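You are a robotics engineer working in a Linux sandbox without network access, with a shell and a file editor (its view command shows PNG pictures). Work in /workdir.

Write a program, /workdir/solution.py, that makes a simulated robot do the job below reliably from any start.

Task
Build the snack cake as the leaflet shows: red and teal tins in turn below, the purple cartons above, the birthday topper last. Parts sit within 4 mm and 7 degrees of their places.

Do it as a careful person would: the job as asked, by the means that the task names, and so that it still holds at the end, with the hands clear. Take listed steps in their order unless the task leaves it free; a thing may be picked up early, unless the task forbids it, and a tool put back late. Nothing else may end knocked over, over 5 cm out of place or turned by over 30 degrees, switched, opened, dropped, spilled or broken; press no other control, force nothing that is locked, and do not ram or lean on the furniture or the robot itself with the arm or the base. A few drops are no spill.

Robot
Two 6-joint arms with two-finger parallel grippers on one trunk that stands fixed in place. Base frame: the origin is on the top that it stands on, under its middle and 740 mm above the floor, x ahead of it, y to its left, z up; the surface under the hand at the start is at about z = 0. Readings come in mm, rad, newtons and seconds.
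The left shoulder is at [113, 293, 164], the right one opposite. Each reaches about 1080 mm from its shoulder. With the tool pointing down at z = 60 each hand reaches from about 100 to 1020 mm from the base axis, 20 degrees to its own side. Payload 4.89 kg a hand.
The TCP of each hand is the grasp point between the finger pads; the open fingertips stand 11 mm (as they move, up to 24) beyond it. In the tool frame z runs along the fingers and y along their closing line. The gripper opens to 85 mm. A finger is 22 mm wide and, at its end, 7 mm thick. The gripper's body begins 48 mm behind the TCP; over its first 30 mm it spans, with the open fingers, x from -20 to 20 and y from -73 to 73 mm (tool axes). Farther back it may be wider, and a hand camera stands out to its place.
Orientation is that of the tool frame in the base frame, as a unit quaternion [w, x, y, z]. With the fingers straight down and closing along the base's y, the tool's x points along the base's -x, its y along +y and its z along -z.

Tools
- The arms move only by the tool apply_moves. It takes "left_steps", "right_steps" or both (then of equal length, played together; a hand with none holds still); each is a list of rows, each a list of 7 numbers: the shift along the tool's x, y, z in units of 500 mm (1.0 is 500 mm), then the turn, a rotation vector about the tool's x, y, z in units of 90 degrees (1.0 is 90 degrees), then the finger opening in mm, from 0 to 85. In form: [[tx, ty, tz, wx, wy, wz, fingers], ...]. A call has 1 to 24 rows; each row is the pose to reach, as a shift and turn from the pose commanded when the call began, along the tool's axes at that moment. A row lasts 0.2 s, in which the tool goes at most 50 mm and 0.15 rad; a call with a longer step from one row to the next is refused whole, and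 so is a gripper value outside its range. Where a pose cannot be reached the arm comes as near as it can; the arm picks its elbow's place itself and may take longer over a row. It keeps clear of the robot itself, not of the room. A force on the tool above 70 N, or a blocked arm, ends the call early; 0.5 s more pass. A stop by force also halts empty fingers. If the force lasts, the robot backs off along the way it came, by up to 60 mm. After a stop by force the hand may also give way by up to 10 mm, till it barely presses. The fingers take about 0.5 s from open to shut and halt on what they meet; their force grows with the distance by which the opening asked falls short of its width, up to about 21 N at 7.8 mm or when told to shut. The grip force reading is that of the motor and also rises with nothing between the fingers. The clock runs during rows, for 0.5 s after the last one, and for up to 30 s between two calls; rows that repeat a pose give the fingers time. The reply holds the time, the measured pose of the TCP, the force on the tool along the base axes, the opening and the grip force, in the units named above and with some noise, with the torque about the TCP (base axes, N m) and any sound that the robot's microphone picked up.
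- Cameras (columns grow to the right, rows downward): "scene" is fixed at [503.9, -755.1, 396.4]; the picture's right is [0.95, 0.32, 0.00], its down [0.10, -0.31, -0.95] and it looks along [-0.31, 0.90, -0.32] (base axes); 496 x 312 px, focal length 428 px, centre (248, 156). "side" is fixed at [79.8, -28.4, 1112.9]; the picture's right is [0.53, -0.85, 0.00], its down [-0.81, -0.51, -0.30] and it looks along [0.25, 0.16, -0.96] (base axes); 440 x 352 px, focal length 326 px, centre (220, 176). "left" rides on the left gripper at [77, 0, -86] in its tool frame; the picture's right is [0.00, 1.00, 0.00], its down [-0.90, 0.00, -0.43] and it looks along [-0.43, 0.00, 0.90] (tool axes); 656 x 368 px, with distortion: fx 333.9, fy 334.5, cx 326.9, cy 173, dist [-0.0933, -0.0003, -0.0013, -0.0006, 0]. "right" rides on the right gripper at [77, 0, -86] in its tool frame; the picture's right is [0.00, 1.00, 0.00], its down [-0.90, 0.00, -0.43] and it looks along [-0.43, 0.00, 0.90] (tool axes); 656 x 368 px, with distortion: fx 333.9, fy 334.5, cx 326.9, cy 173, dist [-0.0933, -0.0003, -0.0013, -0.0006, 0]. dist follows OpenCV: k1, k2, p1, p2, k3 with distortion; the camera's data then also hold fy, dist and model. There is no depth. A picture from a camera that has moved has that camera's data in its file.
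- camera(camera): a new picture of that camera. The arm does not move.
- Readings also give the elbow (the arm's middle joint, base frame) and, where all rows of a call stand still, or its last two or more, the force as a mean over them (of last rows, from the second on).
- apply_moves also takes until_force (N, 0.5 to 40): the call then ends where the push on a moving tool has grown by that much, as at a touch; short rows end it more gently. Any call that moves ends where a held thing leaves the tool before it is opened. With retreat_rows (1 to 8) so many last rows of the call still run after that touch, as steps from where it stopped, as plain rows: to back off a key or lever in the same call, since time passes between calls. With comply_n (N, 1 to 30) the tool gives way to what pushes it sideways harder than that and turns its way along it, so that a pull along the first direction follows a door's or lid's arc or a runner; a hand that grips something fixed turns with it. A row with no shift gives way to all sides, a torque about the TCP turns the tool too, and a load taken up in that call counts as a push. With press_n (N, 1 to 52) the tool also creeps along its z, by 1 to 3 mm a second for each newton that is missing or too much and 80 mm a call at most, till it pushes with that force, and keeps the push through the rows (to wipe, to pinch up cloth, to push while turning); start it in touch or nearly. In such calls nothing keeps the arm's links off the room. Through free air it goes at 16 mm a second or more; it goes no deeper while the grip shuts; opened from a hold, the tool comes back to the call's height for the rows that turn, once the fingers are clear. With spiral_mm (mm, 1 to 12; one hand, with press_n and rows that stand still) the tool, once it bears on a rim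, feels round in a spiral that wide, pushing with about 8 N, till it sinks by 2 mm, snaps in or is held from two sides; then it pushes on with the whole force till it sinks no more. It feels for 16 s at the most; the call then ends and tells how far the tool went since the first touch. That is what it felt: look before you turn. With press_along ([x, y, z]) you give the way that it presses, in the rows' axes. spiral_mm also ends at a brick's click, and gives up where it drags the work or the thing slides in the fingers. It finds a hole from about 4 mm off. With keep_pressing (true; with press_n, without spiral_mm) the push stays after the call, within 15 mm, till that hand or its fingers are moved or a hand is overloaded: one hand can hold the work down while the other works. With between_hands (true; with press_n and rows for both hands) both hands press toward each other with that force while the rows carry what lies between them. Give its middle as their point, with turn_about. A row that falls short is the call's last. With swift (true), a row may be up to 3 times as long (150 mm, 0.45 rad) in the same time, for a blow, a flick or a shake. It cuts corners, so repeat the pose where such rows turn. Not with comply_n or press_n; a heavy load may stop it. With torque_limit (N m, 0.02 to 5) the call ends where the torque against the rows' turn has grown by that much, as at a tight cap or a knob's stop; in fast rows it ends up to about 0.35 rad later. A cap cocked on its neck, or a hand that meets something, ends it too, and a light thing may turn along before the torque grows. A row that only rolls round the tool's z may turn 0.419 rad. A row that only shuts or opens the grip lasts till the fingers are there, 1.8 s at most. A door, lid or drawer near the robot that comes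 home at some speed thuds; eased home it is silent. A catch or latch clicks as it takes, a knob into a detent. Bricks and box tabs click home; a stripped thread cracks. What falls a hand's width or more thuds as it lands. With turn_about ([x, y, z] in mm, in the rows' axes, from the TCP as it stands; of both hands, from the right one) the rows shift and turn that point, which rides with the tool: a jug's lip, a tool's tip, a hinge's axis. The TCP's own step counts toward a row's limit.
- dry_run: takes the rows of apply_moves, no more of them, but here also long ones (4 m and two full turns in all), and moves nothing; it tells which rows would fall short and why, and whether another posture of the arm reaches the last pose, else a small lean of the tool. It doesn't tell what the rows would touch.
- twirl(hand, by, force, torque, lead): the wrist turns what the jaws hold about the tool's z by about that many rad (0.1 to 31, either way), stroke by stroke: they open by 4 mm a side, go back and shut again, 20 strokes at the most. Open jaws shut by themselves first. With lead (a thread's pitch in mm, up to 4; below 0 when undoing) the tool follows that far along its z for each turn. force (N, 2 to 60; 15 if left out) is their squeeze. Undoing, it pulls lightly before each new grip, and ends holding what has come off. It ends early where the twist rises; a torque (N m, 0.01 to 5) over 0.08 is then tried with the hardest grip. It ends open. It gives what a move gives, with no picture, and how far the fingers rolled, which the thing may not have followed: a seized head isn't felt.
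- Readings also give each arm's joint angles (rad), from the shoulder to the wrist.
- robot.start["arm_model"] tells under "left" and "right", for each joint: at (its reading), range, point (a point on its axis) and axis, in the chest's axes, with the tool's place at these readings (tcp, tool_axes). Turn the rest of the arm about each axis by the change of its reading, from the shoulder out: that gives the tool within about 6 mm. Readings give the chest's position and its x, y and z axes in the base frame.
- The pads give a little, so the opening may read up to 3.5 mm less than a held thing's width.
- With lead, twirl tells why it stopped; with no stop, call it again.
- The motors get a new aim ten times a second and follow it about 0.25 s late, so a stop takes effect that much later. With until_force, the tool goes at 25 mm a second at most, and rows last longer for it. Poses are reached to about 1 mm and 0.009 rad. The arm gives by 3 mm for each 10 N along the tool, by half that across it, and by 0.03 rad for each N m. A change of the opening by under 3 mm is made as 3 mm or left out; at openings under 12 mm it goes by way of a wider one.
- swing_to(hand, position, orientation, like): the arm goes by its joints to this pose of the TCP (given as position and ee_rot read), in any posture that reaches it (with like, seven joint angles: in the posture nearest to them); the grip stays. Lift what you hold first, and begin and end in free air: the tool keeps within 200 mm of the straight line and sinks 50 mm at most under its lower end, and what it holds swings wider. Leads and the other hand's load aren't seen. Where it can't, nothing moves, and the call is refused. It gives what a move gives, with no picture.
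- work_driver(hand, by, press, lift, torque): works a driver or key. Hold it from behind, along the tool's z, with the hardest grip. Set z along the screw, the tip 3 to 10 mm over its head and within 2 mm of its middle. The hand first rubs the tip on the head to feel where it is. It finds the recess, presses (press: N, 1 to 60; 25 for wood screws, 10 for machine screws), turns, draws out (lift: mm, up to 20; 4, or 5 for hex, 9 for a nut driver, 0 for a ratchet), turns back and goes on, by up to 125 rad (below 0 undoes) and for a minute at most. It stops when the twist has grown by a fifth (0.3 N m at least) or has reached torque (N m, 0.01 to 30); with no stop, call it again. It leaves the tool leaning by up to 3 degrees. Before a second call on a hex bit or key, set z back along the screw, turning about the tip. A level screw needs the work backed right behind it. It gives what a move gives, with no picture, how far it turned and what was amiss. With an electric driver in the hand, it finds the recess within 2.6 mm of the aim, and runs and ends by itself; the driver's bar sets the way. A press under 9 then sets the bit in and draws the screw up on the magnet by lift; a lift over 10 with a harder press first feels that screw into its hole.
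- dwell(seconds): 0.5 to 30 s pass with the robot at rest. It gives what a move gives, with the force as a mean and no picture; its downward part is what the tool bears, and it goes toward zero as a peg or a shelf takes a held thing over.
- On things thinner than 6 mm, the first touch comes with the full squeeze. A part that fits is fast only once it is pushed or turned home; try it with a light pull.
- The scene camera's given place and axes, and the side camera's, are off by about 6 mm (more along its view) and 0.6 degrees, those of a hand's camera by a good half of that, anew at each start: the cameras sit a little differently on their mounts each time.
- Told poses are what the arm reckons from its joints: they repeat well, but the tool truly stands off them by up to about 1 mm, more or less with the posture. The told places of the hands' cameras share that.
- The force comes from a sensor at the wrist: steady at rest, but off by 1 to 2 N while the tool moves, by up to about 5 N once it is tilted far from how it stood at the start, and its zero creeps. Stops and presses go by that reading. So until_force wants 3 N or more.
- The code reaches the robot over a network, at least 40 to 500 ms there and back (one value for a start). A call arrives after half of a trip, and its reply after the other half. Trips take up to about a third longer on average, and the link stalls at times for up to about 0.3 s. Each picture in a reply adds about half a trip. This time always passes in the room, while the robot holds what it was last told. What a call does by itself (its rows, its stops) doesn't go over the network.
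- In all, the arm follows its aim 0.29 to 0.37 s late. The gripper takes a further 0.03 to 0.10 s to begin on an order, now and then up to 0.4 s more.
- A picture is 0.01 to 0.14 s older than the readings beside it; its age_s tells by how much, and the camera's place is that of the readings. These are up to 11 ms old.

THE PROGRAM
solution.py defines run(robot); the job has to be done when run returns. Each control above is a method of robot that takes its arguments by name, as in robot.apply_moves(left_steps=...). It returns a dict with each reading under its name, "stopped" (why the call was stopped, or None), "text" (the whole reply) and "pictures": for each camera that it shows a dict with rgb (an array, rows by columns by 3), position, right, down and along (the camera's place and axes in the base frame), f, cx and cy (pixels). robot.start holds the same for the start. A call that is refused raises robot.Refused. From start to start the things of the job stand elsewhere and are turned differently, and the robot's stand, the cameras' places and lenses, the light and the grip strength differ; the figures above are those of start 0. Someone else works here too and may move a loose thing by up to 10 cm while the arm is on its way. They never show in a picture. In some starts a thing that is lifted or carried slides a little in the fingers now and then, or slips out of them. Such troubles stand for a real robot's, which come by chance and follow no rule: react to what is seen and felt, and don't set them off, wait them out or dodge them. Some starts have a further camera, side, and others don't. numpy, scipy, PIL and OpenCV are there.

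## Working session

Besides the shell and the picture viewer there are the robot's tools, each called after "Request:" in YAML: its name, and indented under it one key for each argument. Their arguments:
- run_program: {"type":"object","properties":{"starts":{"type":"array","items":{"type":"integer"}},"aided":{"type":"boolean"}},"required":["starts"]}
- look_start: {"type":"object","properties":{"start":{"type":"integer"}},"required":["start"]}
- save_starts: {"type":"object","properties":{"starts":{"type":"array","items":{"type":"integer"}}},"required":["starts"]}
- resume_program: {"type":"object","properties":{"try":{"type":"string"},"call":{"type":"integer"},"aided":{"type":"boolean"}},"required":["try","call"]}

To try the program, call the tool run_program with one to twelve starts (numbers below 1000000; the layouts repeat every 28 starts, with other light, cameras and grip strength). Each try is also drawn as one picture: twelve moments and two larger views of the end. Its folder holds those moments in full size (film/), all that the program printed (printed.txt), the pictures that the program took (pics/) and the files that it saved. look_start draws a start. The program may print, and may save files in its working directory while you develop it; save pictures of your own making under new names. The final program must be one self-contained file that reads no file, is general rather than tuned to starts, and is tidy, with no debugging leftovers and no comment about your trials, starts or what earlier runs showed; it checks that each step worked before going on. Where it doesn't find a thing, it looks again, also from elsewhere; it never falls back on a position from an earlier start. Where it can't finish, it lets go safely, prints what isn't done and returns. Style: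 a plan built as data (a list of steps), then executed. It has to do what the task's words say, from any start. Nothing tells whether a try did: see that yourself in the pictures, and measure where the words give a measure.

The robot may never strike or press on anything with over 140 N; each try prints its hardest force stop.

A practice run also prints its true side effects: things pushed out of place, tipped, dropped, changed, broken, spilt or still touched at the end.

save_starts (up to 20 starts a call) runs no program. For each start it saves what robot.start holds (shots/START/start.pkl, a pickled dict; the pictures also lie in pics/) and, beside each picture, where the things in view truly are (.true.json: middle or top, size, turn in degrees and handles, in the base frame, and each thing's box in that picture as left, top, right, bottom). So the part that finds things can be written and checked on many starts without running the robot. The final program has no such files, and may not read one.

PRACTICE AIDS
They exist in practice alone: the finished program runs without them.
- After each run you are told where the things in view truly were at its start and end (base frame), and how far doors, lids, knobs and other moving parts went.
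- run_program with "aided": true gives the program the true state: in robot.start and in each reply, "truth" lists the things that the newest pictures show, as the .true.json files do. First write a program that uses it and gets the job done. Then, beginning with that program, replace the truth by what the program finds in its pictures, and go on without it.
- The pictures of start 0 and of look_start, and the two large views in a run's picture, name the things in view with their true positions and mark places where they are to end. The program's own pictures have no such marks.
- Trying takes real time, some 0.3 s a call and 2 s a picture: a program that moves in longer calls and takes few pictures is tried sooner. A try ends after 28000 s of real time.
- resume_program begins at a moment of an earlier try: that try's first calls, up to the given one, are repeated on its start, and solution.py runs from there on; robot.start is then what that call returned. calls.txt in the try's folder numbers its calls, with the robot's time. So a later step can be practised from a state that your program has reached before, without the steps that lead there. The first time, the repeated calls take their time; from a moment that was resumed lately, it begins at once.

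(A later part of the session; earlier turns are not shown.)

```bash
cd /workdir; cat src/00_head.py src/10_maths.py src/20_parts.py src/30_body.py
```

```text
"""Builds the snack cake that the leaflet shows."""
import copy
import heapq
import itertools
import math
from dataclasses import dataclass, field, replace

import cv2
import numpy as np
from numpy.linalg import norm
from scipy import ndimage
from scipy.spatial.transform import Rotation
# ---------------------------------------------------------------- poses

UP = np.array([0.0, 0.0, 1.0])


def spin(axis, degrees):
    return Rotation.from_euler(axis, degrees, degrees=True).as_matrix()


def pose(at=(0, 0, 0), turn=None):
    """A 4 x 4 pose from a place (mm) and a rotation matrix."""
    T = np.eye(4)
    T[:3, 3] = at
    if turn is not None:
        T[:3, :3] = turn
    return T


def inverse(T):
    return pose(-T[:3, :3].T @ T[:3, 3], T[:3, :3].T)


def carried(T, points):
    return points @ T[:3, :3].T + T[:3, 3]


def shifted(T, by):
    return pose(T[:3, 3] + by, T[:3, :3])


def nudged(T, delta):
    """T shifted by delta[:3] and turned about its own origin by delta[3:]."""
    return pose(T[:3, 3] + delta[:3], Rotation.from_rotvec(delta[3:]).as_matrix() @ T[:3, :3])


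def change(A, B):
    """The nudge that takes pose A to pose B."""
    return np.r_[B[:3, 3] - A[:3, 3], Rotation.from_matrix(B[:3, :3] @ A[:3, :3].T).as_rotvec()]


def between(A, B, step=8.0):
    """Poses along the straight way from A to B, both included."""
    delta = change(A, B)
    count = int(max(norm(delta[:3]), 150 * norm(delta[3:])) / step) + 1
    return [nudged(A, delta * k / count) for k in range(count + 1)]


def heading(T):
    return math.degrees(math.atan2(T[1, 0], T[0, 0]))


def lean(T):
    return math.degrees(math.acos(np.clip(T[2, 2], -1, 1)))


def wrapped(angle, period=360.0):
    return (angle + period / 2) % period - period / 2
# ---------------------------------------------------------------- shapes of the things

@dataclass(eq=False)
class Solid:
    """A box, or a cylinder along its own z; with a bore it is an open socket."""
    round: bool
    half: np.ndarray
    frame: np.ndarray
    paint: tuple = ("dark", "dark")
    bore: np.ndarray = None

    def moved(self, T):
        return Solid(self.round, self.half, T @ self.frame, self.paint, self.bore)

    def distance(self, points):
        """Signed distance of points from the filled solid."""
        p = np.abs((points - self.frame[:3, 3]) @ self.frame[:3, :3])
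        if self.round:
            d = np.stack([np.hypot(p[:, 0], p[:, 1]) - self.half[0], p[:, 2] - self.half[2]], 1)
        else:
            d = p - self.half
        return norm(np.maximum(d, 0), axis=1) + np.minimum(d.max(1), 0)

    def skin(self, step=12.0):
        """Points on the outline of the solid."""
        x, y, z = (np.linspace(-h, h, int(2 * h / step) + 2) for h in self.half)
        if self.round:
            angles = np.linspace(0, 2 * np.pi, int(6.3 * self.half[0] / step) + 4, endpoint=False)
            ring = self.half[0] * np.c_[np.cos(angles), np.sin(angles)]
        else:
            ring = [(a, b) for a in x for b in y if abs(a) == x[-1] or abs(b) == y[-1]]
        return carried(self.frame, np.array([(a, b, c) for a, b in ring for c in z]))


def box(width, depth, z0, z1, paint="dark", at=None, bore=None, is_round=False):
    frame = (pose() if at is None else at) @ pose((0, 0, (z0 + z1) / 2))
    paint = (paint, paint) if isinstance(paint, str) else paint
    bore = None if bore is None else np.array([*bore, z1 - z0]) / 2
    return Solid(is_round, np.array([width, depth, z1 - z0]) / 2, frame, paint, bore)


def drum(diameter, z0, z1, paint="dark", at=None, bore=None):
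    return box(diameter, diameter, z0, z1, paint, at, bore and (bore, bore), True)


def around(radius, angle, z=0.0):
    return pose(turn=spin("z", angle)) @ pose((radius, 0, z))


@dataclass(eq=False)
class Kind:
    """A sort of thing. Its frame lies in the middle of its foot, z up.

    looks: its coloured solids; hull: the solids that hands keep clear of;
    tell: the solid by whose colour it is found;
    period: the turn about z after which it looks the same (0: any);
    holds: (turn of the closing line from y, width, height of the pads' middle, shift along x);
    rests: the poses, besides upright, in which it can lie on the table;
    tilt: the hand's lean about its closing line that shows the held thing best;
    faced: it has a front that should keep facing the same way;
    soft: a hard grip would dent it;
    foot: the height of its frame as it stands ready;
    middle: the height at which it is taken when it has fallen over.
    """
    name: str
    looks: list
    hull: list
    tell: Solid
    period: float
    holds: tuple = ()
    rests: tuple = ()
    tilt: float = 0.0
    faced: bool = False
    soft: bool = False
    foot: float = 0.0
    middle: float = 0.0


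def on_side(axis, degrees, half_width, half_length):
    return pose((0, 0, half_width), spin(axis, degrees)) @ pose((0, 0, -half_length))


def tin(colour):
    looks = [drum(41.4, 0, 10, "white"), drum(41.4, 10, 76.5, colour),
             drum(41.4, 76.5, 82.7, "white"), drum(41.7, 82.7, 89, colour)]
    return Kind(colour + " tin", looks, [drum(42, 0, 89)], drum(42, 10, 89, colour), 0,
                ((0, 42, 75, 0),), (on_side("y", 90, 21, 44.5),), soft=True, middle=50)


DISC = ("gold", "pink")
TIN_ANGLES, CARTON_ANGLES = range(0, 360, 60), range(0, 360, 90)
TOPPER_DISC = pose((0, 0, 72), spin("x", 90))
SHEET = pose(turn=spin("y", 27)) @ pose((2, 0, 0))

BOARD = Kind(
    "board",
    [drum(199.6, 0, 16, DISC), box(39, 39, 16, 38.3, "white", bore=(31.4, 31.4))]
    + [drum(49.4, 16, 28.3, "white", around(68, a), 43.3) for a in TIN_ANGLES],
    [drum(200, 0, 16), drum(186, 16, 28), box(39, 39, 16, 38)],
    drum(200, 12, 16, "gold"), 180)
PILLAR = Kind(
    "pillar", [box(30, 30, 0, 90, "white"), box(15.8, 15.8, 90, 101, "wood")],
    [box(30, 30, 0, 90), box(16, 16, 90, 104)], box(16, 16, 90, 103, "wood"), 90,
    ((0, 30, 76, 0),), (on_side("y", 90, 15, 52),), middle=60)
RED_TIN, TEAL_TIN = tin("red"), tin("teal")
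MIDDLE_TIER = Kind(
    "middle tier",
    [drum(144, 0, 6, DISC), box(26, 26, 6, 70, "white"), box(15.8, 15.8, 70, 80, "wood")]
    + [box(27.1, 43.3, 6, 16.1, "white", around(50, a), (21.3, 37.1)) for a in CARTON_ANGLES],
    [drum(144, 0, 6), box(26, 26, 6, 70), box(16, 16, 70, 83)]
    + [box(27, 43, 6, 16, at=around(50, a)) for a in CARTON_ANGLES],
    drum(144, 2, 6, "gold"), 90, ((0, 26, 52, 0),))
CARTON = Kind(
    "carton", [box(35.7, 19.6, 0, 62, "purple")], [box(36, 20, 0, 62)],
    box(36, 20, 0, 62, "purple"), 180,
    ((0, 20, 48, 0), (90, 36, 48, 0), (0, 20, 48, 7), (0, 20, 48, -7)),
    (on_side("y", 90, 18, 31), on_side("x", 90, 10, 31)), soft=True, middle=36)
TOP_TIER = Kind(
    "top tier", [drum(92, 0, 6, DISC), box(26, 26, 6, 21, "white"), drum(19.8, 21, 44.3, "pink")],
    [drum(92, 0, 6), box(26, 26, 6, 21), drum(20, 21, 44)], drum(92, 2, 6, "gold"), 90,
    ((0, 26, 27, 0),))
TOPPER = Kind(
    "topper", [drum(63.8, -2.3, 2.3, "yellow", TOPPER_DISC), drum(5, 0, 41, "wood")],
    [drum(64, -2.5, 2.5, at=TOPPER_DISC), drum(5, 0, 41)],
    drum(64, -2.5, 2.5, "gold", TOPPER_DISC), 180, ((0, 5, 84, 0),), tilt=-30, faced=True, foot=5)
HOLDER = Kind("holder", [box(60, 50, 0, 30, "wood")], [box(60, 50, 0, 30)], None, 180)
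TOPPER_IN_HOLDER = replace(TOPPER, looks=TOPPER.looks + [box(60, 50, -5, 25, "wood")])
LEAFLET = Kind(
    "leaflet", [box(2, 420, 0, 297, "paper", SHEET)],
    [box(6, 434, 0, 299, at=SHEET), box(120, 434, 0, 140, at=pose((135, 0, 0)))],
    box(2, 420, 0, 297, "paper", SHEET), 360)


@dataclass(eq=False)
class Thing:
    """A thing and its pose; astray, it leans or lies on other things."""
    kind: Kind
    pose: np.ndarray
    astray: bool = False

    @property
    def fallen(self):
        return lean(self.pose) > 20

    def solids(self, which):
        return [s.moved(self.pose) for s in getattr(self.kind, which)]


def assembly(parts):
    """The kind of a board with parts on it; these are things in the board's frame."""
    return replace(BOARD, name="cake", period=360,
                   looks=[solid for part in parts for solid in part.solids("looks")],
                   hull=[solid for part in parts for solid in part.solids("hull")])
# ---------------------------------------------------------------- the robot's body

UPPER_ARM, FOREARM, WRIST_OFFSET, WRIST_LINK, HAND_LENGTH = 425.0, 392.0, 134.0, 100.0, 242.0
TOOL_DOWN = np.diag([-1.0, 1.0, -1.0])
CAMERA = pose((76.8, 0, -87.1), spin("y", -25.486) @ spin("z", 90))
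WIDE_OPEN, PAD_LENGTH = 85.0, 37.5
SHOULDER, UPPER, LOWER, WRIST, HAND = range(5)
RODS = np.array([(SHOULDER, 60, 4), (SHOULDER, 87, 3), (UPPER, 52, 9), (UPPER, 84, 3),
                 (LOWER, 64, 3), (LOWER, 42, 10), (LOWER, 54, 3),
                 (WRIST, 48, 4), (WRIST, 46, 5), (WRIST, 43, 5)])
ROD_LIMBS, ROD_RADII, ROD_BEADS = RODS.T
MAST = drum(66, 40, 700, at=pose((0, 0, 90), spin("y", -15)))
MAST_FOOT = [drum(100, 0, 47), drum(84, 47, 80), box(182, 52, 78, 100, at=pose((-26, 0, 0))),
             drum(46, 0, 40, at=pose((0, 0, 90), spin("y", -15)))]


def fingertip(gap):
    """How far the fingertips stand beyond the TCP at this opening."""
    return min(24.0, math.sqrt(57.15 ** 2 - (gap / 2 - 4.9) ** 2) - 32.0)


def hand_beads(gap):
    """Spheres (x, y, z, radius; tool frame) that cover the hand."""
    tip, inner = fingertip(gap), gap / 2
    knuckle, elbow = np.array([inner + 26, tip - 47]), np.array([57 + gap / 10, -62 - gap / 3.5])
    finger = [(x, inner + y, tip - z, 0) for x in (-11, -4, 4, 11)
              for y, z in ((0, 0), (7, 0), (13, 7), (0, 12), (13, 20), (0, 25), (14, 33))]
    for x in (-7, 7):
        finger += [(x, inner + 8, tip - 43, 7), (x, inner + 17, tip - 45, 7)]
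        finger += [(x, *(knuckle + (elbow - knuckle) * k / 4), 8) for k in range(5)]
        finger += [(1.7 * x, (inner + 21) / 2, (tip - 125) / 2, 8)]
    body = [(0, y, z, 21) for y in (-22, 0, 22) for z in (-68, -88)]
    body += [(0, 0, -122, 42), (80, 0, -98, 22), (55, 0, -112, 12), (-43, 0, -94, 18),
             (-43, 0, -110, 18)]
    return np.array(finger + [(x, -y, z, r) for x, y, z, r in finger] + body, float)


def finger_solids(gap):
    """The fingers as they stand in the hand camera's way (tool frame)."""
    tip, solids = fingertip(gap), []
    for side in (-1, 1):
        solids += [box(24, 14, tip - 40, tip + 1, at=pose((0, side * (gap / 2 + 6.5), 0))),
                   box(40, 44, tip - 80, tip - 37, at=pose((0, side * (gap / 2 + 15), 0)))]
    return solids


def rod_distance(points, a, b):
    """Distance of points (n, m, 3) from the segments a-b (n, 3)."""
    p, d = points - a[:, None], (b - a)[:, None]
    t = np.clip((p * d).sum(2) / (d * d).sum(2), 0, 1)
    return norm(p - t[..., None] * d, axis=2)


class Linkage:
    """Kinematics of one arm; the left one is the mirror image of the right one."""

    def __init__(self, model, chest):
        self.shoulder = np.array(model["point"][0]) + chest
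        self.mirror = np.array([1.0, model["axis"][0][2], 1.0])
        self.limits = np.delete(np.array(model["range"]), 2, 0) + (0.04, -0.04)
        at = pose((*self.shoulder[:2], 0))
        self.foot = [drum(170, 0, 80, at=at), drum(146, 80, 245, at=at)]

    def facing(self, point):
        """The turn of the shoulder with which the hand hangs over a point."""
        x, y, _ = (point - self.shoulder) * self.mirror
        return math.atan2(y, x) - math.asin(min(WRIST_OFFSET / math.hypot(x, y), 1))

    def joints(self, poses):
        """Joint angles (n, 6) for tool poses; rows of nan where there are none."""
        T = np.asarray(poses).reshape(-1, 4, 4)
        R = T[:, :3, :3] * self.mirror * self.mirror[:, None]
        wrist = (T[:, :3, 3] - self.shoulder) * self.mirror - HAND_LENGTH * R[:, :, 2]
        with np.errstate(invalid="ignore"):
            radial = np.sqrt(wrist[:, 0] ** 2 + wrist[:, 1] ** 2 - WRIST_OFFSET ** 2)
            pan = np.arctan2(wrist[:, 1], wrist[:, 0]) - np.arctan2(WRIST_OFFSET, radial)
            c, s, R = np.cos(pan)[:, None], np.sin(pan)[:, None], R @ TOOL_DOWN
            x, y, z = c * R[:, 0] + s * R[:, 1], c * R[:, 1] - s * R[:, 0], R[:, 2]
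            pitch, roll = np.arctan2(x[:, 2], z[:, 2]), np.arcsin(-y[:, 2])
            out = radial - WRIST_LINK * np.cos(pitch)
            up = wrist[:, 2] + WRIST_LINK * np.sin(pitch)
            bend = np.arccos((out ** 2 + up ** 2 - UPPER_ARM ** 2 - FOREARM ** 2)
                             / (2 * UPPER_ARM * FOREARM))
            lift = np.arctan2(out, up) - np.arctan2(FOREARM * np.sin(bend),
                                                    UPPER_ARM + FOREARM * np.cos(bend))
        q = np.c_[pan, lift, bend, lift + bend - pitch, np.pi / 2 - roll,
                  -np.arctan2(y[:, 0], y[:, 1])]
        fine = ((q > self.limits[:, 0]) & (q < self.limits[:, 1])).all(1)
        q[~(fine & (bend > 0.3) & (abs(roll) < 1.15) & (radial > 50))] = np.nan
        return q

    def layout(self, q):
        """Tool poses (n, 4, 4) and the ends of the arm's rods (n, 10, 2, 3) for joint angles."""
        pan, lift, bend, wrist1, wrist2, wrist3 = np.atleast_2d(q).T[:, :, None]
        pitch = lift + bend - wrist1
        out = np.c_[np.cos(pan), np.sin(pan), 0 * pan]
        side = np.cross(UP, out)
        R = Rotation.from_euler("z", pan) * Rotation.from_euler(
            "YXZ", np.c_[pitch, np.pi / 2 - wrist2, -wrist3])
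        R = R.as_matrix() @ TOOL_DOWN
        elbow = UPPER_ARM * (np.sin(lift) * out + np.cos(lift) * UP)
        wrist = elbow + FOREARM * (np.sin(lift + bend) * out + np.cos(lift + bend) * UP)
        ahead, knee = np.cos(pitch) * out - np.sin(pitch) * UP, wrist + WRIST_OFFSET * side
        hub, along = knee + WRIST_LINK * ahead, R[:, :, 2]
        upper = [136 * side + share * elbow for share in (0, 0.14, 0.86, 1)]
        lower = [7 * side + elbow + share * (wrist - elbow) for share in (0, 0.2, 0.85, 1)]
        rods = [(38 * side, upper[0]), *zip(upper, upper[1:]), *zip(lower, lower[1:]),
                (wrist + 40 * side, knee), (knee - 10 * ahead, knee + 110 * ahead),
                (hub - 30 * along, hub + 100 * along)]
        T = np.tile(np.eye(4), (len(R), 1, 1))
        T[:, :3, :3] = R * self.mirror * self.mirror[:, None]
        T[:, :3, 3] = (hub + HAND_LENGTH * along) * self.mirror + self.shoulder
        return T, np.array(rods).transpose(2, 0, 1, 3) * self.mirror + self.shoulder


def rod_beads(rods):
    """Centres (n, m, 3), radii and limbs of spheres that cover the rods."""
    rod = np.repeat(np.arange(len(RODS)), ROD_BEADS)
    t = np.concatenate([np.linspace(0, 1, n) for n in ROD_BEADS])[:, None]
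    return rods[:, rod, 0] * (1 - t) + rods[:, rod, 1] * t, ROD_RADII[rod], ROD_LIMBS[rod]
```

```bash
cd /workdir; cat src/40_vision.py src/45_find.py
```

```text
# ---------------------------------------------------------------- pictures

PAINTS = {"table": (1.04, 1, 0.9), "dark": (1, 1, 1), "white": (1, 1, 1), "gold": (1.25, 1, 0.45),
          "pink": (1.5, 1, 1.15), "red": (1.9, 0.5, 0.5), "teal": (0.4, 1.1, 1.15),
          "purple": (1.1, 0.7, 1.7), "wood": (1.2, 1, 0.78), "yellow": (1.25, 1, 0.2),
          "paper": (0.96, 1, 1.08)}
PAINT_NAMES = list(PAINTS)
CHANNELS = np.array([[1, -1, 0], [0.5, 0.5, -1], [0.3, 0.4, 0.3]], np.float32)
CHROMA = np.array(list(PAINTS.values())) @ CHANNELS[:2].T


def span(start, rays, is_round, half):
    """Where rays enter and leave the endless prism of a solid's cross-section."""
    if is_round:
        a, b = (rays[:, :2] ** 2).sum(1), rays[:, :2] @ start[:2]
        root = np.sqrt(b * b - a * (start[:2] @ start[:2] - half[0] ** 2))
        return (-b - root) / a, (root - b) / a
    near, far = (-half[:2] - start[:2]) / rays[:, :2], (half[:2] - start[:2]) / rays[:, :2]
    return np.minimum(near, far).max(1), np.maximum(near, far).min(1)


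def cast(eye, rays, solids):
    """For each unit ray: the distance to what it meets, its paint and whether that is a top."""
    depth = np.full(len(rays), np.inf)
    paint, top = np.zeros(len(rays), int), np.zeros(len(rays), bool)
    for solid in solids:
        to, size = solid.frame[:3, 3] - eye, norm(solid.half)
        near = np.flatnonzero(rays @ to > math.sqrt(max(to @ to - size ** 2, 0)) - 1e-6)
        if not len(near):
            continue
        start, d = -to @ solid.frame[:3, :3], rays[near] @ solid.frame[:3, :3]
        with np.errstate(all="ignore"):
            enter, leave = span(start, d, solid.round, solid.half)
            ends = (solid.half[2] * np.array([[-1], [1]]) - start[2]) / d[:, 2]
            on_end, hit = ends.min(0) > enter, np.maximum(enter, ends.min(0))
            if solid.bore is not None:
                a, b = span(start, d, solid.round, solid.bore)
                hollow = (hit > a) & (hit < b)
                hit, on_end = np.where(hollow, b, hit), on_end & ~hollow
            met = (hit < np.minimum(leave, ends.max(0))) & (hit < depth[near]) & (hit > 0)
        near, on_end = near[met], on_end[met]
        depth[near], top[near] = hit[met], on_end & (solid.frame[2, 2] > 0.9)
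        paint[near] = np.where(on_end, *(PAINT_NAMES.index(p) for p in solid.paint))
    return depth, paint, top


def edge_points(solid, eye, step):
    """Points on a solid's edges and outline as seen from eye, and the edges' directions."""
    def spread(half):
        count = int(2 * half / step) + 1
        return (np.arange(count) + 0.5) / count * 2 - 1

    rows = []
    for half in (solid.half, solid.bore)[:1 if solid.bore is None else 2]:
        if solid.round:
            angle = np.pi * spread(np.pi * half[0])
            c, s, o = np.cos(angle), np.sin(angle), 0 * angle
            rows += [np.c_[c * half[0], s * half[0], o + z, -s, c, o] for z in (-half[2], half[2])]
            continue
        for axis, u, v in itertools.product(range(3), (-1, 1), (-1, 1)):
            w = spread(half[axis] - 0.5)[:, None] * (1 - 0.5 / half[axis])
            along = np.eye(3)[axis]
            rows.append(np.c_[(w * along + np.roll((0, u, v), axis)) * half, along + 0 * w])
    x, y, _ = carried(inverse(solid.frame), eye)
    radius, off_axis = solid.half[0], math.hypot(x, y)
    for side in (-1, 1) if solid.round and off_axis > 1.05 * radius else ():
        angle = math.atan2(y, x) + side * math.acos(radius / off_axis)
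        rows.append([(radius * math.cos(angle), radius * math.sin(angle), z, 0, 0, 1)
                     for z in spread(solid.half[2]) * solid.half[2]])
    rows = np.vstack(rows)
    return carried(solid.frame, rows[:, :3]), rows[:, 3:] @ solid.frame[:3, :3].T


@dataclass(eq=False)
class Camera:
    """What is learnt about a hand camera: how it sits on its mount and its colour cast."""
    mount: np.ndarray = field(default_factory=pose)
    gain: np.ndarray = field(default_factory=lambda: np.ones(3))

    def balance(self, views):
        """Sets the gain by the colour of the table between the two arms."""
        spots = np.array([(x, y, 0) for x in range(80, 440, 10) for y in range(-450, 520, 10)])
        rgb = np.vstack([view.lookup(view.rgb, at)[view.lookup(view.free, at) > 0]
                         for view in views for at in [view.pixels(spots)]]) + 1.0
        if len(rgb) > 100:
            self.gain = np.array(PAINTS["table"]) / np.median(rgb / rgb[:, 1:2], 0)


class View:
    """A hand camera's picture; free marks where the robot does not stand in the way."""

    def __init__(self, picture, camera, gap, beads):
        axes = np.array([picture["right"], picture["down"], picture["along"]]).T
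        self.told = pose(picture["position"], Rotation.from_matrix(axes).as_matrix())
        self.tool = self.told @ inverse(CAMERA)
        self.camera, self.rgb, self.dist = camera, picture["rgb"], picture["dist"]
        self.focal = np.array([picture["f"], picture["fy"]])
        self.centre = np.array([picture["cx"], picture["cy"]]) - 0.5
        self.free = np.zeros(self.rgb.shape[:2], np.uint8)
        self.free[3:-3, 3:-3] = 1
        for solid in finger_solids(gap):
            corners = self.pixels(solid.moved(self.tool).skin(), wide=True)
            cv2.fillConvexPoly(self.free, cv2.convexHull(corners.astype(np.int32)), 0)
        for middle, bead in zip(self.pixels(beads[:, :3], wide=True), beads):
            depth = (bead[:3] - self.eye) @ self.pose[:3, 2]
            if depth > bead[3] and abs(middle).max() < 900:
                cv2.circle(self.free, middle.astype(int), int(self.focal[0] * bead[3] / depth), 0, -1)

    @property
    def pose(self):
        return self.told @ self.camera.mount

    @property
    def eye(self):
        return self.pose[:3, 3]

    def imagined(self, tool):
        """The view that the same camera would have from another tool pose."""
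        view = copy.copy(self)
        view.told = tool @ CAMERA
        return view

    def channels(self):
        """Two colour differences and the brightness of each pixel."""
        return cv2.transform(self.rgb.astype(np.float32), CHANNELS * self.camera.gain)

    def clarity(self, points):
        """From 0 to 1, how well a small thing at each point would show."""
        rays = self.eye - points
        far = norm(rays, axis=1)
        whole = np.min([self.lookup(self.free, self.pixels(points + by))
                        for by in ((25, 25, 0), (-25, -25, 0), (25, -25, 90), (-25, 25, 90))], 0)
        return whole * np.minimum(500 * rays[:, 2] / far ** 2, 1)

    def pixels(self, points, wide=False):
        """Where points show; those far outside are set off the picture unless wide."""
        p = carried(inverse(self.pose), points)
        x, y = (p[..., :2] / np.maximum(p[..., 2:], 1)).T
        k1, k2, p1, p2, _ = self.dist
        r = np.minimum(x * x + y * y, 2.5)
        grow = 1 + k1 * r + k2 * r * r
        flat = np.stack([x * grow + 2 * p1 * x * y + p2 * (r + 2 * x * x),
                         y * grow + 2 * p2 * x * y + p1 * (r + 2 * y * y)]).T
        if not wide:
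            flat[(r.T >= 2.5) | (p[..., 2] < 20)] = -9
        return np.clip(flat, -9, 9) * self.focal + self.centre

    def lookup(self, image, pixels):
        """Values of an image at the nearest pixels; outside, those of its border."""
        column = np.clip(pixels[..., 0] + 0.5, 0, image.shape[1] - 1).astype(int)
        return image[np.clip(pixels[..., 1] + 0.5, 0, image.shape[0] - 1).astype(int), column]

    def edges(self, thing, scene):
        """A thing's visible edges: points, shifts across them of a pixel, colour steps there."""
        eye, own = self.eye, thing.solids("looks")
        step = 4 * norm(own[-1].frame[:3, 3] - eye) / self.focal[0]
        points, along = map(np.vstack, zip(*(edge_points(s, eye, step) for s in own)))
        once = np.unique(points.round(2), axis=0, return_index=True)[1]
        points, along = points[once], along[once]
        rays = points - eye
        far = norm(rays, axis=1, keepdims=True)
        across = np.cross(rays / far, along)
        keep = (self.lookup(self.free, self.pixels(points)) > 0) & (norm(across, axis=1) > 0.2)
        points, rays, far, across = points[keep], rays[keep], far[keep], across[keep]
        across *= far / self.focal[0] / norm(across, axis=1, keepdims=True)
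        fan = (rays + across * np.array([0, -2.5, -0.7, 0.7, 2.5])[:, None, None]) / far
        solids = own + [s for other in scene if other is not thing for s in other.solids("looks")]
        depth, paint, top = (a.reshape(5, -1) for a in cast(eye, fan.reshape(-1, 3), solids))
        chroma = CHROMA[paint]
        tint = np.c_[chroma[3] - chroma[2], 0 * far]
        faint = norm(tint, axis=1) < 0.2
        tint[faint] = np.outer(top[3] * 0.5 - top[2] * 0.5, (0, 0, 1))[faint]
        plain = (norm(chroma[[1, 4]] - chroma[[2, 3]], axis=2) < 0.15).all(0)
        keep = (depth[0] > far[:, 0] - 1) & plain & tint.any(1)
        return points[keep], across[keep], tint[keep]

    def profiles(self, points, across, tint, reach):
        """How strongly the picture shows each edge at half-pixel offsets within reach."""
        offsets = np.arange(-reach - 3, reach + 3.1, 0.5)
        at = self.pixels(points)
        normal = self.pixels(points + across) - at
        along = normal[:, ::-1] * (-1, 1)
        spots = (at[:, None] + normal[:, None] * offsets[:, None]).astype(np.float32)
        image = self.channels()
        values = sum(cv2.remap(image, spots + (k * along[:, None]).astype(np.float32), None,
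                               cv2.INTER_LINEAR, borderMode=cv2.BORDER_REPLICATE) for k in (-1, 0, 1))
        colour = np.einsum("nkc,nc->nk", values, tint / (tint ** 2).sum(1, keepdims=True))
        slope = ndimage.gaussian_filter1d(colour, 1.6, axis=1, order=1)
        return (8 * slope / (values[..., 2].mean(1, keepdims=True) + 15))[:, 6:-6]


# ---------------------------------------------------------------- fitting shapes to pictures

ON_TABLE = np.array([6, 6, 0.4, 0, 0, 0.2])
ASTRAY = np.array([3, 3, 2, 0.05, 0.05, 0.07])
MOUNT_SLACK = np.array([3, 3, 3, 0.006, 0.006, 0.006])


def leverage(points, across, frame):
    """Pixels that edges move across themselves for a shift and turn along a frame's axes."""
    push = across / (across ** 2).sum(1, keepdims=True)
    return np.c_[push @ frame[:3, :3], np.cross(points - frame[:3, 3], push) @ frame[:3, :3]]


def peaks(profiles, reach):
    """Offset of the best edge in each profile, and whether there is a clear one."""
    offsets = np.linspace(-reach, reach, profiles.shape[1])[1:-1]
    a, b, c = profiles[:, :-2], profiles[:, 1:-1], profiles[:, 2:]
    merit = ((b >= a) & (b >= c) & (b > 0.2)) * b * np.exp(-0.5 * (offsets / reach) ** 2)
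    best = np.arange(len(merit)), merit.argmax(1)
    fine = 0.25 * (a - c)[best] / np.minimum((a - 2 * b + c)[best], -1e-6)
    return offsets[best[1]] + np.clip(fine, -0.5, 0.5), merit[best] > 0


def voted(profiles, rows, reach):
    """Among many trial moves, the one that lays the most edges on edges of the picture."""
    trials = np.random.default_rng(0).normal(size=(3000, rows.shape[1]))
    trials *= np.linspace(0, 1.3, len(trials))[:, None]
    few = slice(None, None, len(rows) // 400 + 1)
    merit = np.pad(ndimage.gaussian_filter1d(np.clip(profiles[few], 0, 0.6), 2.5), ((0, 0), (1, 1)))
    column = np.clip(2 * (trials @ rows[few].T + reach) + 1.5, 0, merit.shape[1] - 1).astype(int)
    return trials[merit[np.arange(len(merit)), column].mean(1).argmax()]


def fit(things, views, scene, slack=ON_TABLE, frame=None, reach=10, mount_slack=np.zeros(6)):
    """Moves each thing till its edges lie on those in the pictures.

    slack: how far it may be off along and about the axes of frame (default: upright, at the
    thing). With mount_slack, the camera is set right too. Returns the share of the edge points
    that were found in place, and their number.
    """
    frames = [pose(t.pose[:3, 3]) if frame is None else frame for t in things]
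    first, mount = [t.pose for t in things], views[0].camera.mount
    scale = np.r_[np.tile(slack, len(things)), mount_slack]
    move = np.zeros(len(scale))
    for search in (reach, 5, 3, 2):
        rows, profiles = [], []
        for (k, thing), view in itertools.product(enumerate(things), views):
            points, across, tint = view.edges(thing, scene)
            if len(points):
                block = np.zeros((len(points), len(scale)))
                block[:, 6 * k:6 * k + 6] = leverage(points, across, frames[k])
                block[:, -6:] = -leverage(points, across, view.pose)
                rows.append(block * scale)
                profiles.append(view.profiles(points, across, tint, search))
        if not rows:
            return 0.0, 0
        rows, profiles = np.vstack(rows), np.vstack(profiles)
        offsets, found = peaks(profiles, search)
        step = 0 * move
        if search > 5:
            step = voted(profiles, rows, search)
        for _ in range(0 if search > 5 else 6):
            weight = found / (1 + ((offsets - rows @ step) / (0.25 * search)) ** 2)
            step = np.linalg.solve(rows.T * weight @ rows + np.eye(len(move)),
                                   rows.T @ (weight * offsets) - move)
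        move += step
        moves = [nudged(pose(), delta) for delta in (move * scale).reshape(-1, 6)]
        for thing, start, at, by in zip(things, first, frames, moves):
            thing.pose = at @ by @ inverse(at) @ start
        views[0].camera.mount = mount @ moves[-1]
    return float(np.mean(found & (abs(offsets - rows @ step) < 1))), len(rows)
# ---------------------------------------------------------------- finding things in pictures

TABLE_FROM, TABLE_TO = (-30, -560), (670, 1000)
HUES = {"red": (-5, 38, 0.25, 9), "wood": (34, 64, 0.13, 0.5), "gold": (58, 135, 0.15, 9),
        "teal": (-178, -125, 0.2, 9), "purple": (-95, -40, 0.2, 9), "paper": (-160, -70, 0.07, 0.3)}
SIMILAR = {"red": "pink", "gold": "yellow"}
CREDIBLE, CONVINCING = 1.0, 1.35


def table_grid(step):
    x, y = np.meshgrid(*(np.arange(a, b, step) for a, b in zip(TABLE_FROM, TABLE_TO)))
    return np.c_[x.ravel(), y.ravel(), np.zeros(x.size)]


def painted(view, kind):
    """1 where a view shows the colour of a kind's tell, 0 where not, nan where it can't tell."""
    channels = cv2.GaussianBlur(view.channels(), (0, 0), 1)
    tint = channels[..., :2] / (channels[..., 2:] + 5) - CHROMA[0].astype(np.float32)
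    hue, strength = np.degrees(np.arctan2(tint[..., 1], tint[..., 0])), norm(tint, axis=2)
    low, high, least, most = HUES[kind.tell.paint[0]]
    shown = (hue > low) & (hue < high) & (strength > least) & (strength < most)
    glare = ~shown & (view.rgb[..., :2].min(2) > 238)
    return np.where((view.free > 0) & ~glare, shown, np.float32("nan"))


def covered(view, things):
    """The pixels of a view that the things take up."""
    mask = np.zeros_like(view.free)
    for solid in (solid for thing in things for solid in thing.solids("hull")):
        outline = view.pixels(solid.skin())
        outline = outline[outline[:, 0] > -2000]
        if len(outline):
            cv2.fillConvexPoly(mask, cv2.convexHull(outline.astype(np.int32)), 1)
    return cv2.dilate(mask, np.ones((11, 11), np.uint8)) > 0


def likeness(kind, poses, clues):
    """For each pose: how well the colour in the clues fills the tell and ends at its outline.

    clues maps views to what painted gives. Also returns the share of the tell that each shows.
    """
    tell = kind.tell
    step = tell.half.max() / 2.5
    inner = np.vstack([replace(tell, half=share * tell.half).skin(step) for share in (0.4, 0.8)])
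    wider = replace(tell, half=tell.half + np.minimum(tell.half / 2, 25))
    probes = np.vstack([inner, edge_points(wider, tell.frame[:3, 3], step)[0]])
    points = probes @ poses[:, :3, :3].transpose(0, 2, 1) + poses[:, None, :3, 3]
    values = np.array([view.lookup(clue, view.pixels(points)) for view, clue in clues.items()])
    known, values = ~np.isnan(values), np.nan_to_num(values)
    inside, outside = slice(len(inner)), slice(len(inner), None)
    fill = values[..., inside].sum((0, 2)) / (known[..., inside].sum((0, 2)) + 1)
    spill = (values[..., outside].sum((0, 2)) + 1) / (known[..., outside].sum((0, 2)) + 2)
    return fill - spill, known.mean(2)


def places(kind, rest, clues):
    """The poses, resting this way, whose colours fit best, each with a clear view of it."""
    tell, size = kind.tell.moved(rest), kind.tell.half.max()
    spots = table_grid(np.clip(size / 6, 2.5, 12)) + tell.frame[2, 3] * UP
    spots = spots[np.any([view.lookup(ndimage.maximum_filter(clue > 0, int(size / 5) + 1) * view.free,
                                      view.pixels(spots)) for view, clue in clues.items()], 0)]
    turns = [0] if tell.round and lean(tell.frame) < 1 else range(0, 180, 15)
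    if not len(spots):
        return
    turned = [pose(turn=spin("z", a)) @ shifted(rest, -tell.frame[:3, 3]) for a in turns]
    poses, spots = np.tile(turned, (len(spots), 1, 1)), np.repeat(spots, len(turns), 0)
    poses[:, :3, 3] += spots
    batches = [likeness(kind, batch, clues) for batch in np.array_split(poses, len(poses) // 2000 + 1)]
    scores, shares = (np.concatenate(parts, -1) for parts in zip(*batches))
    scores[shares.max(0) < 0.65] = 0
    for _ in range(3):
        best = scores.argmax()
        if scores[best] < 0.25:
            return
        merits = shares[:, best] ** 4 / norm([view.eye for view in clues] - spots[best], axis=1)
        for k in np.argsort(-merits)[:2]:
            if merits[k] > 0.3 * merits.max():
                yield poses[best], list(clues)[k]
        scores[norm(spots - spots[best], axis=1) < size] = 0


def find_leaflet(clues):
    """The leaflet, by the strip of table that its foot covers in every view; or None."""
    x, y = np.meshgrid(np.arange(380, 700, 4.0), np.arange(TABLE_FROM[1], TABLE_TO[1], 4.0))
    spots = np.dstack([x, y, 0 * x])
    shown = np.array([view.lookup(clue, view.pixels(spots)) for view, clue in clues.items()])
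    paper = np.nansum(2 * shown - 1, 0) / (np.isfinite(shown).sum(0) + 0.2)
    offsets = np.dstack(np.meshgrid(np.arange(-64, 65, 4.0), np.arange(-260, 261, 4.0), 0.0))
    best, merit = None, 0.5
    for turn in np.arange(-10, 10.1, 1):
        depth, side, _ = np.moveaxis(offsets @ spin("z", turn), 2, 0)
        near = (abs(depth) < 18) & (abs(side) < 250)
        strip = near * np.where((depth > 0) & (abs(side) < 210), 1.0, -1.0) / near.sum()
        scores = cv2.filter2D(paper.astype(np.float32), -1, strip, borderType=cv2.BORDER_CONSTANT)
        scores[x > 620] = 0
        if scores.max() > merit:
            best = Thing(LEAFLET, pose(spots.reshape(-1, 3)[scores.argmax()], spin("z", turn)))
            merit = scores.max()
    log("find leaflet", merit, best and best.pose[:3, 3], best and heading(best.pose))
    return best


def find(kind, views, scene, fallen):
    """A thing of this kind that the views show besides those of the scene, or None.

    With fallen it may also lie on its side.
    """
    clues = {view: painted(view, kind) for view in views}
    for view, clue in clues.items():
        clue[(clue > 0) & covered(view, scene)] = np.nan
    if kind is LEAFLET:
        return find_leaflet(clues)
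    best, merit = None, CREDIBLE
    for rest in (pose(kind.foot * UP), *kind.rests * fallen):
        if lean(rest) > 1:
            turns = (0, 180) if kind.tell.half.max() > 10 else range(0, 360, 15)
        else:
            turns = range(0, kind.period or 1, 15) if kind.tell.round and not kind.faced else (0,)
        for place, view in places(kind, rest, clues) if merit < CONVINCING else ():
            pivot = pose((place @ kind.tell.frame)[:3, 3])
            for turn in turns:
                thing = Thing(kind, pivot @ pose(turn=spin("z", turn)) @ inverse(pivot) @ place)
                share, count = fit([thing], [view], scene)
                score = share * count / (count + 10) + likeness(kind, thing.pose[None], clues)[0][0]
                if share > 0.35 and score - lean(rest) / 900 > merit:
                    best, merit = thing, score - lean(rest) / 900
    log("find", kind.name, merit, best and best.pose[:3, 3], best and lean(best.pose))
    return best


def unexplained(view, kind, scene):
    """What painted gives, without what the things of the scene may have that colour."""
    x, y = np.mgrid[-1.3:1.3:0.008, -0.7:0.7:0.008].reshape(2, -1)
    rays = np.c_[x, y, np.ones(len(x))] @ view.pose[:3, :3].T
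    rays /= norm(rays, axis=1, keepdims=True)
    paint = cast(view.eye, rays, [solid for thing in scene for solid in thing.solids("looks")])[1]
    colour = kind.tell.paint[0]
    same = np.isin(paint, [PAINT_NAMES.index(name) for name in (colour, SIMILAR.get(colour, colour))])
    column, row = np.clip(view.pixels(view.eye + 100 * rays[same]), 0, np.array(view.free.shape[::-1]) - 1).T
    mask, clue = np.zeros_like(view.free), painted(view, kind)
    mask[row.astype(int), column.astype(int)] = 1
    clue[(clue > 0) & (cv2.dilate(mask, np.ones((9, 9), np.uint8)) > 0)] = np.nan
    return clue


def cores(near, clues):
    """The points about near that show the colour in most views."""
    spots = np.mgrid[-200:201:7, -200:201:7, 8:270:7].reshape(3, -1).T + near * (1, 1, 0)
    votes = sum(view.lookup(cv2.GaussianBlur(np.nan_to_num(clue - 0.4), (0, 0), 4), view.pixels(spots))
                for view, clue in clues.items())
    for _ in range(3):
        if votes.max() > 0.6:
            yield spots[votes.argmax()]
        votes[norm(spots - spots[votes.argmax()], axis=1) < 45] = 0


def find_astray(kind, views, scene, near):
    """A thing of this kind in any pose about near, as when it leans on others; or None."""
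    clues = {view: unexplained(view, kind, scene) for view in views}
    rng, middle, best, merit = np.random.default_rng(0), pose(kind.tell.frame[:3, 3]), None, CREDIBLE
    for core in cores(near, clues):
        poses = np.tile(pose(core), (1500, 1, 1))
        for spread in (8, 1.5, 1, 0.6, 0.4, 0.25):
            poses[:, :3, 3] += rng.normal(size=(1500, 3)) * min(spread, 3) * kind.tell.half.max() / 9
            turns = Rotation.from_rotvec(rng.normal(size=(1500, 3)) * spread / 4)
            poses[:, :3, :3] = turns.as_matrix() @ poses[:, :3, :3]
            order = np.argsort(-likeness(kind, poses @ inverse(middle), clues)[0])
            poses = poses[np.repeat(order[:30], 50)]
        turns = range(0, kind.period or 1, 15) if kind.tell.round else (0, 90)
        for flip, turn in itertools.product((0, 180), turns):
            thing = Thing(kind, poses[0] @ pose(turn=spin("y", flip) @ spin("z", turn)) @ inverse(middle), True)
            for reach in (10, 6):
                centre = pose((thing.pose @ middle)[:3, 3])
                share, count = fit([thing], views, scene, 0.2 * reach * ASTRAY, centre, reach)
            score = share * count / (count + 30) + likeness(kind, thing.pose[None], clues)[0][0]
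            log("   astray?", core, flip, turn, share, count, score, lean(thing.pose))
            if share > 0.35 and score - lean(thing.pose) / 3000 > merit:
                best, merit = thing, score - lean(thing.pose) / 3000
    log("find astray", kind.name, merit, best and best.pose[:3, 3], best and lean(best.pose))
    return best


def carton_face(view, carton):
    """A carton's broad face that is turned to a view: its pixels, and the area they take up."""
    side = np.sign(carried(inverse(carton.pose), view.eye)[1])
    x, z = np.meshgrid(np.arange(-16, 16.1, 0.5), np.arange(60, 1.9, -0.5))
    pixels = view.pixels(carried(carton.pose, np.dstack([-side * x, side * 9.8 + 0 * x, z])))
    corners = pixels[[0, 0, -1, -1], [0, -1, -1, 0]].astype(np.float32)
    return pixels, cv2.contourArea(corners) * view.lookup(view.free, pixels).all()


def right_way_up(view, carton):
    """By how much better a carton's print fits a view as it is than upside down."""
    pixels, area = carton_face(view, carton)
    if area < 300:
        return 0.0
    x, z = np.meshgrid(np.arange(-14, 14.1, 0.5), np.arange(57, 4.9, -0.5))
    ink = 0.4 * (abs(z - 51.3) < 2.6) + 0.5 * (abs(z - 11.2) < 1.5) + (np.hypot(x, z - 29.3) < 13)
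    for across, height in ((-4.6, 34), (4.3, 31.3), (-1.6, 24.3)):
        ink[np.hypot(x - across, z - height) < 4.3] = 0.1
    ink = cv2.GaussianBlur(ink.astype(np.float32), (0, 0), 1.5)
    face = sampled(view.rgb[..., 1].astype(np.float32), pixels)
    up, down = (cv2.matchTemplate(face, ink[::k, ::k], cv2.TM_CCOEFF_NORMED).max() for k in (1, -1))
    return float(up - down) * (max(up, down) > 0.5)


def is_gone(thing, view, scene):
    """Whether a view plainly shows that a thing is not where it was."""
    clue = painted(view, thing.kind)
    clue[covered(view, [other for other in scene if other is not thing])] = np.nan
    score, share = likeness(thing.kind, thing.pose[None], {view: clue})
    return share.max() > 0.6 and score[0] < 0.2
```

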